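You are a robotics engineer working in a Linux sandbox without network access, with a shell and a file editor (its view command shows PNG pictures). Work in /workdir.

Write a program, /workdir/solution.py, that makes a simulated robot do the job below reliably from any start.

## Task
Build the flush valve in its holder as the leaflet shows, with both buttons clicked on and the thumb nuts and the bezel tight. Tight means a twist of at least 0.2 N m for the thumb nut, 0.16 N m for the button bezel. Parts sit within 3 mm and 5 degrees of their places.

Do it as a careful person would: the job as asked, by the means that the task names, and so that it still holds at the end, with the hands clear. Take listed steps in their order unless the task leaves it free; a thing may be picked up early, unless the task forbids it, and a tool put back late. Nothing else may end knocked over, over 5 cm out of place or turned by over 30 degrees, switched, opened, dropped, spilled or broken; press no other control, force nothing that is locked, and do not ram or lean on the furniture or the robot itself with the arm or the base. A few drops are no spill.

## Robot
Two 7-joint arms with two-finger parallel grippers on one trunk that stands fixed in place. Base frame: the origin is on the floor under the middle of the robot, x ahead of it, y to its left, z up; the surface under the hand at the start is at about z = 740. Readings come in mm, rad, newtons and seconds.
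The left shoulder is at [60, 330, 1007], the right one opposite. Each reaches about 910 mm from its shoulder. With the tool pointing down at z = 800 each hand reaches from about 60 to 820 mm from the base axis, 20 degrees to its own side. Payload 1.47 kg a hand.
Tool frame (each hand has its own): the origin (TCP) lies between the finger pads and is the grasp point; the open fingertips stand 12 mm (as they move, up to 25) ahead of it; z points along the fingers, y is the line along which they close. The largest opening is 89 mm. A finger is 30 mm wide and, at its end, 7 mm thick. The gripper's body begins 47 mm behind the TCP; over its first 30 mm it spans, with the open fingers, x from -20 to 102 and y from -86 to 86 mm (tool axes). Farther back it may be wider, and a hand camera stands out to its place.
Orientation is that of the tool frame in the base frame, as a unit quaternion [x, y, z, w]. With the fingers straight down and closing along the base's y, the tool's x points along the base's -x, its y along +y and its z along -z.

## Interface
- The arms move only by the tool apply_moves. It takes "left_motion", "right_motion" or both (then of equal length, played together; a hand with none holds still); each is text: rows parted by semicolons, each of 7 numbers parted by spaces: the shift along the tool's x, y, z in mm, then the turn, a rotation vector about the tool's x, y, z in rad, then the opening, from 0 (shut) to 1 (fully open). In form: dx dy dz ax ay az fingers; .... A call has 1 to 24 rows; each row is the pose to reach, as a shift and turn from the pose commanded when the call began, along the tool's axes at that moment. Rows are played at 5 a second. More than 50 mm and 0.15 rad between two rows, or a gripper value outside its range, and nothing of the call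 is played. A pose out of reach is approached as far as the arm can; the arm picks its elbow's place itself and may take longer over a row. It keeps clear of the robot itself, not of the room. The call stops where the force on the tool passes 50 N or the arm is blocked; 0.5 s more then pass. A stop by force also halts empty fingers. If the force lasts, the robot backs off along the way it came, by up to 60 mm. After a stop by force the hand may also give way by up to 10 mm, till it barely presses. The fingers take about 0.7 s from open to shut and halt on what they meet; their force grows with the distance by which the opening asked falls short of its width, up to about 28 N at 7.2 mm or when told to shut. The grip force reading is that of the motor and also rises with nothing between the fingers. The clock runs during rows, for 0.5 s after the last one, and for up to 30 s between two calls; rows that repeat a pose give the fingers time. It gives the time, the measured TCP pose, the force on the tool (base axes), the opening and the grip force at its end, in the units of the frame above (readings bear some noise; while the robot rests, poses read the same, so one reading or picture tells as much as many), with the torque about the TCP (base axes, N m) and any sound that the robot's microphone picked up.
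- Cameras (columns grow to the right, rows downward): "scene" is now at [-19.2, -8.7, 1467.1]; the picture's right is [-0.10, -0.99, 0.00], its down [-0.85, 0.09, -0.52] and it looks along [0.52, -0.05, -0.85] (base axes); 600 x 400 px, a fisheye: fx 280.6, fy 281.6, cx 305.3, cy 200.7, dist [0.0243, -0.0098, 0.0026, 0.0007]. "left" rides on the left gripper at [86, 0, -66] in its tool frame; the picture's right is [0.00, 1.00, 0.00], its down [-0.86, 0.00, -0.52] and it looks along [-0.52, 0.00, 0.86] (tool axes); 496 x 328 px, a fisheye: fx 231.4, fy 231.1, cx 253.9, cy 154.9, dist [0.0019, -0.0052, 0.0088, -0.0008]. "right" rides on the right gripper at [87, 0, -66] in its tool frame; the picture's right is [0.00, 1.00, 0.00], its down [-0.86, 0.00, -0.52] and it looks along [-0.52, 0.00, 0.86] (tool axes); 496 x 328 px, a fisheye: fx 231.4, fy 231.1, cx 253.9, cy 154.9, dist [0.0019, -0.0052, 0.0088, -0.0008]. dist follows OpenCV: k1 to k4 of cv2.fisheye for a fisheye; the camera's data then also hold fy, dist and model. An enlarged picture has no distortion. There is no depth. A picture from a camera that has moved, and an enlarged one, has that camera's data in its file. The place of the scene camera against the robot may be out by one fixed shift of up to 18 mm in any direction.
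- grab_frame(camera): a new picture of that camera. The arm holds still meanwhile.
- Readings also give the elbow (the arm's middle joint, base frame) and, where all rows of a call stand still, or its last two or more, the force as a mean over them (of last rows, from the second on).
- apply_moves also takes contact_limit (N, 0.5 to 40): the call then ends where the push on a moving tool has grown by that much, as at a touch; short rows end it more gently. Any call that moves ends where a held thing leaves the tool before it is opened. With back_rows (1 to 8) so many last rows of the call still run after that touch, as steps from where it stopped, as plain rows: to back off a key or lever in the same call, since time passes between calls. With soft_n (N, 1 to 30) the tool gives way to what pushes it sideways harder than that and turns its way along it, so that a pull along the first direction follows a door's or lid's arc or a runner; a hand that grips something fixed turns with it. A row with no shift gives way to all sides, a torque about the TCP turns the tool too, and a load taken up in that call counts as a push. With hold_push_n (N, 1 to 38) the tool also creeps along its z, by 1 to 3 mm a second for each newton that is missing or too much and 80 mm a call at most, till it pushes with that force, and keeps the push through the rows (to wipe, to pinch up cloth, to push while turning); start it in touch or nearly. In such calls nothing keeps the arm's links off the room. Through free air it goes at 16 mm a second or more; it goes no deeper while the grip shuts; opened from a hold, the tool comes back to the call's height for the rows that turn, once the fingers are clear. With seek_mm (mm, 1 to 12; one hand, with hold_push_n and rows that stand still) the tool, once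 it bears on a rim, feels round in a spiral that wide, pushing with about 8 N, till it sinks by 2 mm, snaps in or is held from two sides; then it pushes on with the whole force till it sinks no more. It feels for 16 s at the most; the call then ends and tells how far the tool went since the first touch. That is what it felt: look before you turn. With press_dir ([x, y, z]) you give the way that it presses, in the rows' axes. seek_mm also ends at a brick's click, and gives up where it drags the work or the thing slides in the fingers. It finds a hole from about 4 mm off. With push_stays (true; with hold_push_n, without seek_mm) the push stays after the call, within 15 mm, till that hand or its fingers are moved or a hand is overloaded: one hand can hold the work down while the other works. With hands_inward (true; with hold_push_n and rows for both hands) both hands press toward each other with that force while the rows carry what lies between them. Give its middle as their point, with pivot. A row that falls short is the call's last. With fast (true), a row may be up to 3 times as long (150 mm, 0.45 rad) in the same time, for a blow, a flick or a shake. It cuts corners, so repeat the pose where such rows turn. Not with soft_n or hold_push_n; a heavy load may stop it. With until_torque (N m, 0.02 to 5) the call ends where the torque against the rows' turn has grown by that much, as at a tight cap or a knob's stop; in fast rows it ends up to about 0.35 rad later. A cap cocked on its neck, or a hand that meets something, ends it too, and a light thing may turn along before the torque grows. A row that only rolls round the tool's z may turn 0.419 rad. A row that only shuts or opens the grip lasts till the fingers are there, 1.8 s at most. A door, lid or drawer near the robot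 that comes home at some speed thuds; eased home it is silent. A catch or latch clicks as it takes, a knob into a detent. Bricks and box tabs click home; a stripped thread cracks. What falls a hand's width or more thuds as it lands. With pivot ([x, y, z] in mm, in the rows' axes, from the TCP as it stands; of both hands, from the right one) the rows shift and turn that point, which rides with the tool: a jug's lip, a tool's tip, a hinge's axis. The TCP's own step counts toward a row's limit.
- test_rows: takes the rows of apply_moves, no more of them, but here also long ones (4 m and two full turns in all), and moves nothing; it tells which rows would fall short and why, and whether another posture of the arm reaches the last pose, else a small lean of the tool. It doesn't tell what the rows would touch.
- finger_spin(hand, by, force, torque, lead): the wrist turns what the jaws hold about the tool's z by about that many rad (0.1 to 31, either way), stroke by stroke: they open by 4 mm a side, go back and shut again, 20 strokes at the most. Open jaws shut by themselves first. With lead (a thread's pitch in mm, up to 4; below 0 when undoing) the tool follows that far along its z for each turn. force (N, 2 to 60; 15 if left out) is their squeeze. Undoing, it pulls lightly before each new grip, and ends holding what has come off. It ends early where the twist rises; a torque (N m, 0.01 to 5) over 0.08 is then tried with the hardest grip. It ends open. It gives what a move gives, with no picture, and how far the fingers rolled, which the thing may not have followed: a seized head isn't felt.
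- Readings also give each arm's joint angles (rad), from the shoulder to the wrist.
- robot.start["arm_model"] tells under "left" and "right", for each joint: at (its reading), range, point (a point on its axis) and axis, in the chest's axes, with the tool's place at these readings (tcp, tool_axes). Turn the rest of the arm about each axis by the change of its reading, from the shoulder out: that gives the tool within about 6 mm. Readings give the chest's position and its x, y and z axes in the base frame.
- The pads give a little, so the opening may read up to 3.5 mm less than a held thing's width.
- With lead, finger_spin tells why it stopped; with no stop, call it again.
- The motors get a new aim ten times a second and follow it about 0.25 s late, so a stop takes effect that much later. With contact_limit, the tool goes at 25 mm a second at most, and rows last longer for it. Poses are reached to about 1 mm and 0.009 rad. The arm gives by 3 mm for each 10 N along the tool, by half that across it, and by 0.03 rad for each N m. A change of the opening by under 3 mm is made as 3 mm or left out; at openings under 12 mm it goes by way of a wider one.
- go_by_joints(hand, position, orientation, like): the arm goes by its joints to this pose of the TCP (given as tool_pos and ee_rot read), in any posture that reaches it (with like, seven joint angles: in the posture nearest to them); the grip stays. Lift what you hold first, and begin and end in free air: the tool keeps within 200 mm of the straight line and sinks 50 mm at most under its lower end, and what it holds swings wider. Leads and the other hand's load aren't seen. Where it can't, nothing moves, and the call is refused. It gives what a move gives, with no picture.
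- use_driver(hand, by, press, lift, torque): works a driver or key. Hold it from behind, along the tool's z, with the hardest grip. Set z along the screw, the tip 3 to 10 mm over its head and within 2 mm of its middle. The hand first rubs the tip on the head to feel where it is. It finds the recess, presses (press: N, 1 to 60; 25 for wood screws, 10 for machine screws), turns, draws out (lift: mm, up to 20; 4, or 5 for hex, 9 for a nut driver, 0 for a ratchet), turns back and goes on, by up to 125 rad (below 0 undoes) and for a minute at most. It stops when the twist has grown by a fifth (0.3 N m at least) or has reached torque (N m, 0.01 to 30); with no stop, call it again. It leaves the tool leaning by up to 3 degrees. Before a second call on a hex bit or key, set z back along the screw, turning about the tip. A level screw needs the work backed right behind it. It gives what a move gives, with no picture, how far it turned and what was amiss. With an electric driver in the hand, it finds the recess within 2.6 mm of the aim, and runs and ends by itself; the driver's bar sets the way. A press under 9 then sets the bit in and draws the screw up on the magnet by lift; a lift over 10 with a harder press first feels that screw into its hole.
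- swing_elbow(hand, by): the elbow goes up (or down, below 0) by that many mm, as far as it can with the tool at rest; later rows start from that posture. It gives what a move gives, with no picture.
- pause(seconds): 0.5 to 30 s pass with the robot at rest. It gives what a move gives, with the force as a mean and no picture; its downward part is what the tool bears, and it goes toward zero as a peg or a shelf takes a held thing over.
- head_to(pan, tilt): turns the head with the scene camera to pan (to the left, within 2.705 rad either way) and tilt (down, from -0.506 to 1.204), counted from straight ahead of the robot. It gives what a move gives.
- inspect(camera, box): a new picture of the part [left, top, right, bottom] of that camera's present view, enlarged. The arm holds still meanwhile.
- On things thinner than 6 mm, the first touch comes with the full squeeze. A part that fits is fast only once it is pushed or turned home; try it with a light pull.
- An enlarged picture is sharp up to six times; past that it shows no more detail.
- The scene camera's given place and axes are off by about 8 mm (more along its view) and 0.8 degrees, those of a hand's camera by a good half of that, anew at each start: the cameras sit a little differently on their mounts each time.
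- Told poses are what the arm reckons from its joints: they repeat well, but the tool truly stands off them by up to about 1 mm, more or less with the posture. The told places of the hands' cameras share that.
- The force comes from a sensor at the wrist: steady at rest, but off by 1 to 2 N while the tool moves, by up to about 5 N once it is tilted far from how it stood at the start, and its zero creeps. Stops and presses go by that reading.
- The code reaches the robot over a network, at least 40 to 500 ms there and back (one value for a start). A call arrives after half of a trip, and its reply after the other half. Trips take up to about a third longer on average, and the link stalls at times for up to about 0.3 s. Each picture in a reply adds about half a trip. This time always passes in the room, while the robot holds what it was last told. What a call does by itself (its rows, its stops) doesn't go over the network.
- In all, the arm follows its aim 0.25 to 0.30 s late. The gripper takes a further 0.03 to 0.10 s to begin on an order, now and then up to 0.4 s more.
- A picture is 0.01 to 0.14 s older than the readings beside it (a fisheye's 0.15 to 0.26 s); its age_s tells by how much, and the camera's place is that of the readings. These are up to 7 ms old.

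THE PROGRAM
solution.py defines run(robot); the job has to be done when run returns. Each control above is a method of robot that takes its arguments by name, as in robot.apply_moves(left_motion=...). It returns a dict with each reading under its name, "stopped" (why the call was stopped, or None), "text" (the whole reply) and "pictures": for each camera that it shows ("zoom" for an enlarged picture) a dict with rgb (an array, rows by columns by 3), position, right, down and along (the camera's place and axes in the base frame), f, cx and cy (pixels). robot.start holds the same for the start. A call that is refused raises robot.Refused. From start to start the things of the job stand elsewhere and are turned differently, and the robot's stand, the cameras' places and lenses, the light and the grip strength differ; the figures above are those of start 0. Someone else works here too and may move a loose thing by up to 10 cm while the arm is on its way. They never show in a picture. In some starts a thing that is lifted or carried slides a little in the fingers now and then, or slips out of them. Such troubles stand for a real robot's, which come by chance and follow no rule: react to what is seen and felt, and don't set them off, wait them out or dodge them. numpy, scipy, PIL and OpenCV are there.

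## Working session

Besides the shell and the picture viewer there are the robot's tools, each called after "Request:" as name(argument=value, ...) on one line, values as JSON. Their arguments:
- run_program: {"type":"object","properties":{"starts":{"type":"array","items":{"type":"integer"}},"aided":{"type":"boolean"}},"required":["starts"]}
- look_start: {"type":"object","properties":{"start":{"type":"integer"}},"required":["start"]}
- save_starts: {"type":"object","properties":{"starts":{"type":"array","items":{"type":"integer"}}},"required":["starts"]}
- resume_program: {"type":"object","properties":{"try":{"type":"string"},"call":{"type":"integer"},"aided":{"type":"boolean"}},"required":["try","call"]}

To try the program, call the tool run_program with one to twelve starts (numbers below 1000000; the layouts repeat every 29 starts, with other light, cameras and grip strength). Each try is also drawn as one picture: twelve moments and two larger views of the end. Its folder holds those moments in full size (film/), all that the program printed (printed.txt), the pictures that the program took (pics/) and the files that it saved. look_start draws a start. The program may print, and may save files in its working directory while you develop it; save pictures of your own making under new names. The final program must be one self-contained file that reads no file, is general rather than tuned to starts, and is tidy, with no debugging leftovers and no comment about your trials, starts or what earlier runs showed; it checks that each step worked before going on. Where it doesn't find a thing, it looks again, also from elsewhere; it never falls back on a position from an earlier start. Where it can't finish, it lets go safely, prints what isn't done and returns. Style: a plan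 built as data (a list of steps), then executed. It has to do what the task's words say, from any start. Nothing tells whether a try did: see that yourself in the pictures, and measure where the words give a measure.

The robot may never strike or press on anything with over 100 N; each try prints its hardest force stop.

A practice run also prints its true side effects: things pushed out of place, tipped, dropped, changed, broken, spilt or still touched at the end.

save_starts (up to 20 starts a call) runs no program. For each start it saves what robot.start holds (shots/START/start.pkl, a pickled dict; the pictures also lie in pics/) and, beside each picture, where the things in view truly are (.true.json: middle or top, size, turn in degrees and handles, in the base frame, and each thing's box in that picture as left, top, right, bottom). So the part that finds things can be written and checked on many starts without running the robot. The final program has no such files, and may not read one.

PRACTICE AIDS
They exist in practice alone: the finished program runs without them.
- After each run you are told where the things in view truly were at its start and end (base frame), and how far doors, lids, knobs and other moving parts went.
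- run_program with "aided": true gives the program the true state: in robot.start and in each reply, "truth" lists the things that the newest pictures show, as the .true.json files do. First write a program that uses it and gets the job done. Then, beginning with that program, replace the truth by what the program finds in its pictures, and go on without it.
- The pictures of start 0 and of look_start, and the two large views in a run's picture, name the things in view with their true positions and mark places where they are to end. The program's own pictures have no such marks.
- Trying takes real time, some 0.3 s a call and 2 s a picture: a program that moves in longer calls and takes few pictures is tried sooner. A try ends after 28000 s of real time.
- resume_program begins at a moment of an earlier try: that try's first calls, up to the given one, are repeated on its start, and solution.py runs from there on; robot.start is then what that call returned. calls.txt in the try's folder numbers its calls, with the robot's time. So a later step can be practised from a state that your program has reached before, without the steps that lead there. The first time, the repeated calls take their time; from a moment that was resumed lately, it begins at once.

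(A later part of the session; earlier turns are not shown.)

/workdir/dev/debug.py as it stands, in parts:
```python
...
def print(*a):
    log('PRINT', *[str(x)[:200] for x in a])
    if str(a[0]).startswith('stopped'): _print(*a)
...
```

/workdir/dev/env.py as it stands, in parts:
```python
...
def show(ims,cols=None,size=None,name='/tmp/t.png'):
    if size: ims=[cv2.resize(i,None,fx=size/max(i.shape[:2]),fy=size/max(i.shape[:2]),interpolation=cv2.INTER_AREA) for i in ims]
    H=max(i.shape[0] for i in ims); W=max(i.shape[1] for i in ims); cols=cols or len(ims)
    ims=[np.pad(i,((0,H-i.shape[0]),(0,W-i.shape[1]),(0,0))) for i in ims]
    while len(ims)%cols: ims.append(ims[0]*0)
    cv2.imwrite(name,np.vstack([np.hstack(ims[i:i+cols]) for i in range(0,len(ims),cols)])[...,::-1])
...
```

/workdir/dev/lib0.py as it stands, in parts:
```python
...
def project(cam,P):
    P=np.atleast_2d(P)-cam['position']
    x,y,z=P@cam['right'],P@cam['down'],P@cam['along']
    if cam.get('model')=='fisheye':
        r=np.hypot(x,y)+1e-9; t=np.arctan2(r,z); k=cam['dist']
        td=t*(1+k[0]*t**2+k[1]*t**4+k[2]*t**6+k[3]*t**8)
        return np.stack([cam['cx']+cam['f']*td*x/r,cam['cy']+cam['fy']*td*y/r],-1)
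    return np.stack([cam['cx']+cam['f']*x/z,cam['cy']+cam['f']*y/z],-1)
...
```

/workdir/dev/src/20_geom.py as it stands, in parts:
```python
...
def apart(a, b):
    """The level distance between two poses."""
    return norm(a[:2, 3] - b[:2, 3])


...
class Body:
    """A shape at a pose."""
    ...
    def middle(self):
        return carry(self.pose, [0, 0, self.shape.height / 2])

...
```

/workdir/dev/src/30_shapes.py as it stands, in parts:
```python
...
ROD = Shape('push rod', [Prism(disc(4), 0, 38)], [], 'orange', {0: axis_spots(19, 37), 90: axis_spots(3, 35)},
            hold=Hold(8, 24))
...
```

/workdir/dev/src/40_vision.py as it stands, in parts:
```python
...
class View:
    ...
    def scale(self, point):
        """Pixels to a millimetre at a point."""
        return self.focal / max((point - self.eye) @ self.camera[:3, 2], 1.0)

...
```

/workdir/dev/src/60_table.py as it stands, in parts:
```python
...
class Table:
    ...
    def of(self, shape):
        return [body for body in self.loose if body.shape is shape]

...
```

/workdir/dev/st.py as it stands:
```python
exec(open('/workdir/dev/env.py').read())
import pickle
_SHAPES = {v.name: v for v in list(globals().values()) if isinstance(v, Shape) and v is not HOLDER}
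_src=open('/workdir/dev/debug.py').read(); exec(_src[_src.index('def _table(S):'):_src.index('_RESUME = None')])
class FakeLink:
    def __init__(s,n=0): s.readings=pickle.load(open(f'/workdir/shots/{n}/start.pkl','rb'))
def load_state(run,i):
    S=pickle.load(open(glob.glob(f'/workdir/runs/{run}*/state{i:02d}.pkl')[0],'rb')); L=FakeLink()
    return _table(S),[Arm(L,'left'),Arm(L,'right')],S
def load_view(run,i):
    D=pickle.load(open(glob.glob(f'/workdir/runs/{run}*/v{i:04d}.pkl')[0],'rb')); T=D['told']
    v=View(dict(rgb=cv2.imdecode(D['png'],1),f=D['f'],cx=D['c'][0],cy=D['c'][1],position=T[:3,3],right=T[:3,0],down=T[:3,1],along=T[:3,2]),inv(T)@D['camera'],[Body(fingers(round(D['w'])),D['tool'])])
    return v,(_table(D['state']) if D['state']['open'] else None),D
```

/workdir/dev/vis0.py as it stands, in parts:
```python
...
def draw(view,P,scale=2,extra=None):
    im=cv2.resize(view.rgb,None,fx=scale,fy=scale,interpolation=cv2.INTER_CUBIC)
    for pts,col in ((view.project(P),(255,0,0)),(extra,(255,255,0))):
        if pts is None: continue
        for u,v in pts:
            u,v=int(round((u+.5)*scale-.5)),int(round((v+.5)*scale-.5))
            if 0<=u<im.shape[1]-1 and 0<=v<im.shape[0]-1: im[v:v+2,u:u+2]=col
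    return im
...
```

```bash
cd /workdir; python dev/sm.py 030 | tr '\n' '|' | sed 's/|==/\n==/g'
```

```text
== 030_start1|0@1:|1@44:|2@45: L0 seek ok s0.1/.95|3@81: L15 [91 the overflow tube has moved] L0 ok s-0.0/.89|4@129: L0 ok s1.6/.92|5@164: L0 STUCK(193) held(196 r0.94 d12) ok s1.0/.90|6@205: L0 ok s1.3/.90|7@239: L0 ok s0.8/.77|8@274: L0 ok s-0.9/.89|9@310: R0 STUCK(342) STUCK(350) ok s-0.3/.86|10@363: L0 ok s-0.0/.90|11@399: L0 seek ok s0.9/.91|12@435: s1.1/.93 spin spin spin spin! spin! s0.8/.93|13@457: R0 seek ok s-0.2/.90|14@495: s0.4/.87 spin spin spin spin! spin! s0.9/.90|15@517: L0 held(541 r0.95 d12) held(545 r0.95 d4) STUCK(548) seek STUCK(557) seek STUCK(566) seek STUCK(575) [576 the push rod does not go on] L0 [602 the fingers did not close on the push rod as they should] L0 [619 the fingers did not close on the push rod as they should] L0 [636 the fingers did not close on the push rod as they should] L0 [653 the fingers did not close on the push rod as they should] L0 [670 the fingers did not close on the push rod as they should] [671 it went wrong too often] END real 2864
== 030_start13|0@1:|1@44:|2@45: L0 seek ok s0.4/.93|3@84: L0 ok s-0.1/.69|4@118: L0 ok s1.6/.88|5@153: R15 ok s1.0/.43|6@190: R0 ok s0.9/.84|7@224: L0 [236 the float collar has moved] L0 ok s-0.1/.83|8@274: R0 ok s-0.5/.87|9@312: R15 ok s-0.5/.93|10@348: L0 ok s-0.3/.89|11@383: R0 seek ok s-0.3/.98|12@422: s0.6/.92 spin spin spin spin! spin! s0.8/.93|13@444: R0 seek ok s0.4/.94|14@480: s2.6/.81 spin spin spin spin! spin! s2.4/.52|15@502: R0 held(527 r0.94 d4) seek ok s0.7/.00|16@538: R0 held(559 r0.94 d3) seek ok s-0.5/.99|17@574: R-20> [588 the large flush button has moved] R-20> [602 the large flush button has moved] R-20> [616 the large flush button has moved] R0 ok s-0.1/.96|18@671: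 s0.6/.74 snap s0.8/.79|19@688: R0> L60> [747 the left arm fell short of a pose] [751 the left arm fell short of a pose] [755 the left arm fell short of a pose] [759 the left arm fell short of a pose] R0 ok s0.9/.80|20@796: s4.1/.94 snap s3.7/.93|21@813: R0 ok s1.0/.47|22@846: s0.5/.49 spin spin! spin! s1.1/.84 END real 3214
== 030_start3|0@1:|1@45:|2@46: L0 seek ok s-0.1/.97|3@82: L0 ok s-0.3/.88|4@117: L0 ok s1.3/.95|5@152: R0 ok s1.9/.83|6@189: L0 ok s1.2/.75|7@225: L0 ok s0.9/.89|8@259: L0 ok s-1.3/.83|9@295: R15 STUCK(327) STUCK(335) STUCK(343) STUCK(351) [352 the column spacer does not go on] L0 STUCK(394) STUCK(402) STUCK(410) STUCK(418) [419 the column spacer does not go on] L0 STUCK(459) STUCK(467) ok s-1.1/.82|10@480: L0 ok s0.1/.93|11@513: L0 seek ok s1.3/.59|12@549: s-0.1/.97 spin spin spin spin! spin! s-0.0/.95|13@571: R0 seek ok s0.7/.86|14@609: s1.3/.88 spin spin spin! spin! s3.1/.83|15@629: L0 held(653 r0.93 d4) seek ok s0.2/.00|16@668: L0 held(689 r0.85 d5) held(693 r0.95 d5) STUCK(696) STUCK(702) STUCK(708) STUCK(714) [715 the push rod does not go on] L0 [738 the push rod has moved] L0 [755 the fingers did not close on the push rod as they should] L0 [772 the fingers did not close on the push rod as they should] L0 [789 the fingers did not close on the push rod as they should] L0 [806 the fingers did not close on the push rod as they should] [807 it went wrong too often] END real 3049
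== 030_start4|0@1:|1@44: [44 PRINT no move large flush button]|2@45: L0 seek ok s0.3/.96|3@81: L0 ok s-0.4/.93|4@115: L0 ok s1.5/.99|5@151: L0 ok s0.8/.98|6@186: R0 ok s0.6/.82|7@223: L0 [235 the float collar has moved] R0 ok s0.5/.87|8@276: R15 ok s0.5/.93|9@312: R0 ok s-0.3/.91|10@348: R0 ok s-0.3/.94|11@382: L0 seek ok s2.3/.94|12@421: s2.0/.92 spin spin! spin! s2.1/.88|13@439: R0 seek ok s2.8/.87|14@478: s3.1/.89 spin spin spin spin! spin! s1.8/.98|15@500: R0 held(521 r0.94 d3) held(525 r0.89 d4) seek ok s0.6/.00|16@536: R0 held(557 r0.89 d3) seek ok s0.7/.97|17@572: [572 PRINT no move large flush button] [577 PRINT no move large flush button] R0> [603 PRINT no move large flush button] [608 PRINT no move large flush button] [608 no hand has a way to take the large flush button] [609 PRINT no move large flush button] [613 PRINT no move large flush button] [613 no hand has a way to take the large flush button] [614 PRINT no move large flush button] [618 PRINT no move large flush button] [618 no hand has a way to take the large flush button] [619 PRINT no move large flush button] [623 PRINT no move large flush button] [623 no hand has a way to take the large flush button] [624 PRINT no move large flush button] [628 PRINT no move large flush button] [628 no hand has a way to take the large flush button] [629 PRINT no move large flush button] [633 PRINT no move large flush button] [633 no hand has a way to take the large flush button] [634 it went wrong too often] END real 2519
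== 030_start5|0@1:|1@45:|2@46: L0 thud [65 the valve seal has slipped out of the fingers] sNone/.19 SEARCH(75) L0 seek ok s0.3/.96|3@121: L0 ok s-0.0/.93|4@155: L0 ok s2.6/.94|5@190: L15 STUCK(221) STUCK(227) STUCK(233) STUCK(240) [241 the float collar does not go on] held(246 r0.78 d4) [248 the left arm was stopped on its way] END real 494
== 030_start9|0@1:|1@44: L15>|2@71: L0 seek ok s-0.3/.91|3@108: L0 ok s0.0/.95|4@142: L0 ok s1.3/.95|5@177: L0 seek ok s0.4/.83|6@214: L15 seek ok s0.7/.92|7@251: L15 [265 the float collar has moved] L15 [279 the float collar has moved] L15 seek ok s1.3/.89|8@316: L15 ok s0.0/.85|9@352: R15 [377 the right arm fell short of a pose] R15 [411 the right arm fell short of a pose] R15 [444 the right arm fell short of a pose] R15 [477 the right arm fell short of a pose] R15 [510 the right arm fell short of a pose] R15 [543 the right arm fell short of a pose] [552 it went wrong too often] END real 1108|
```

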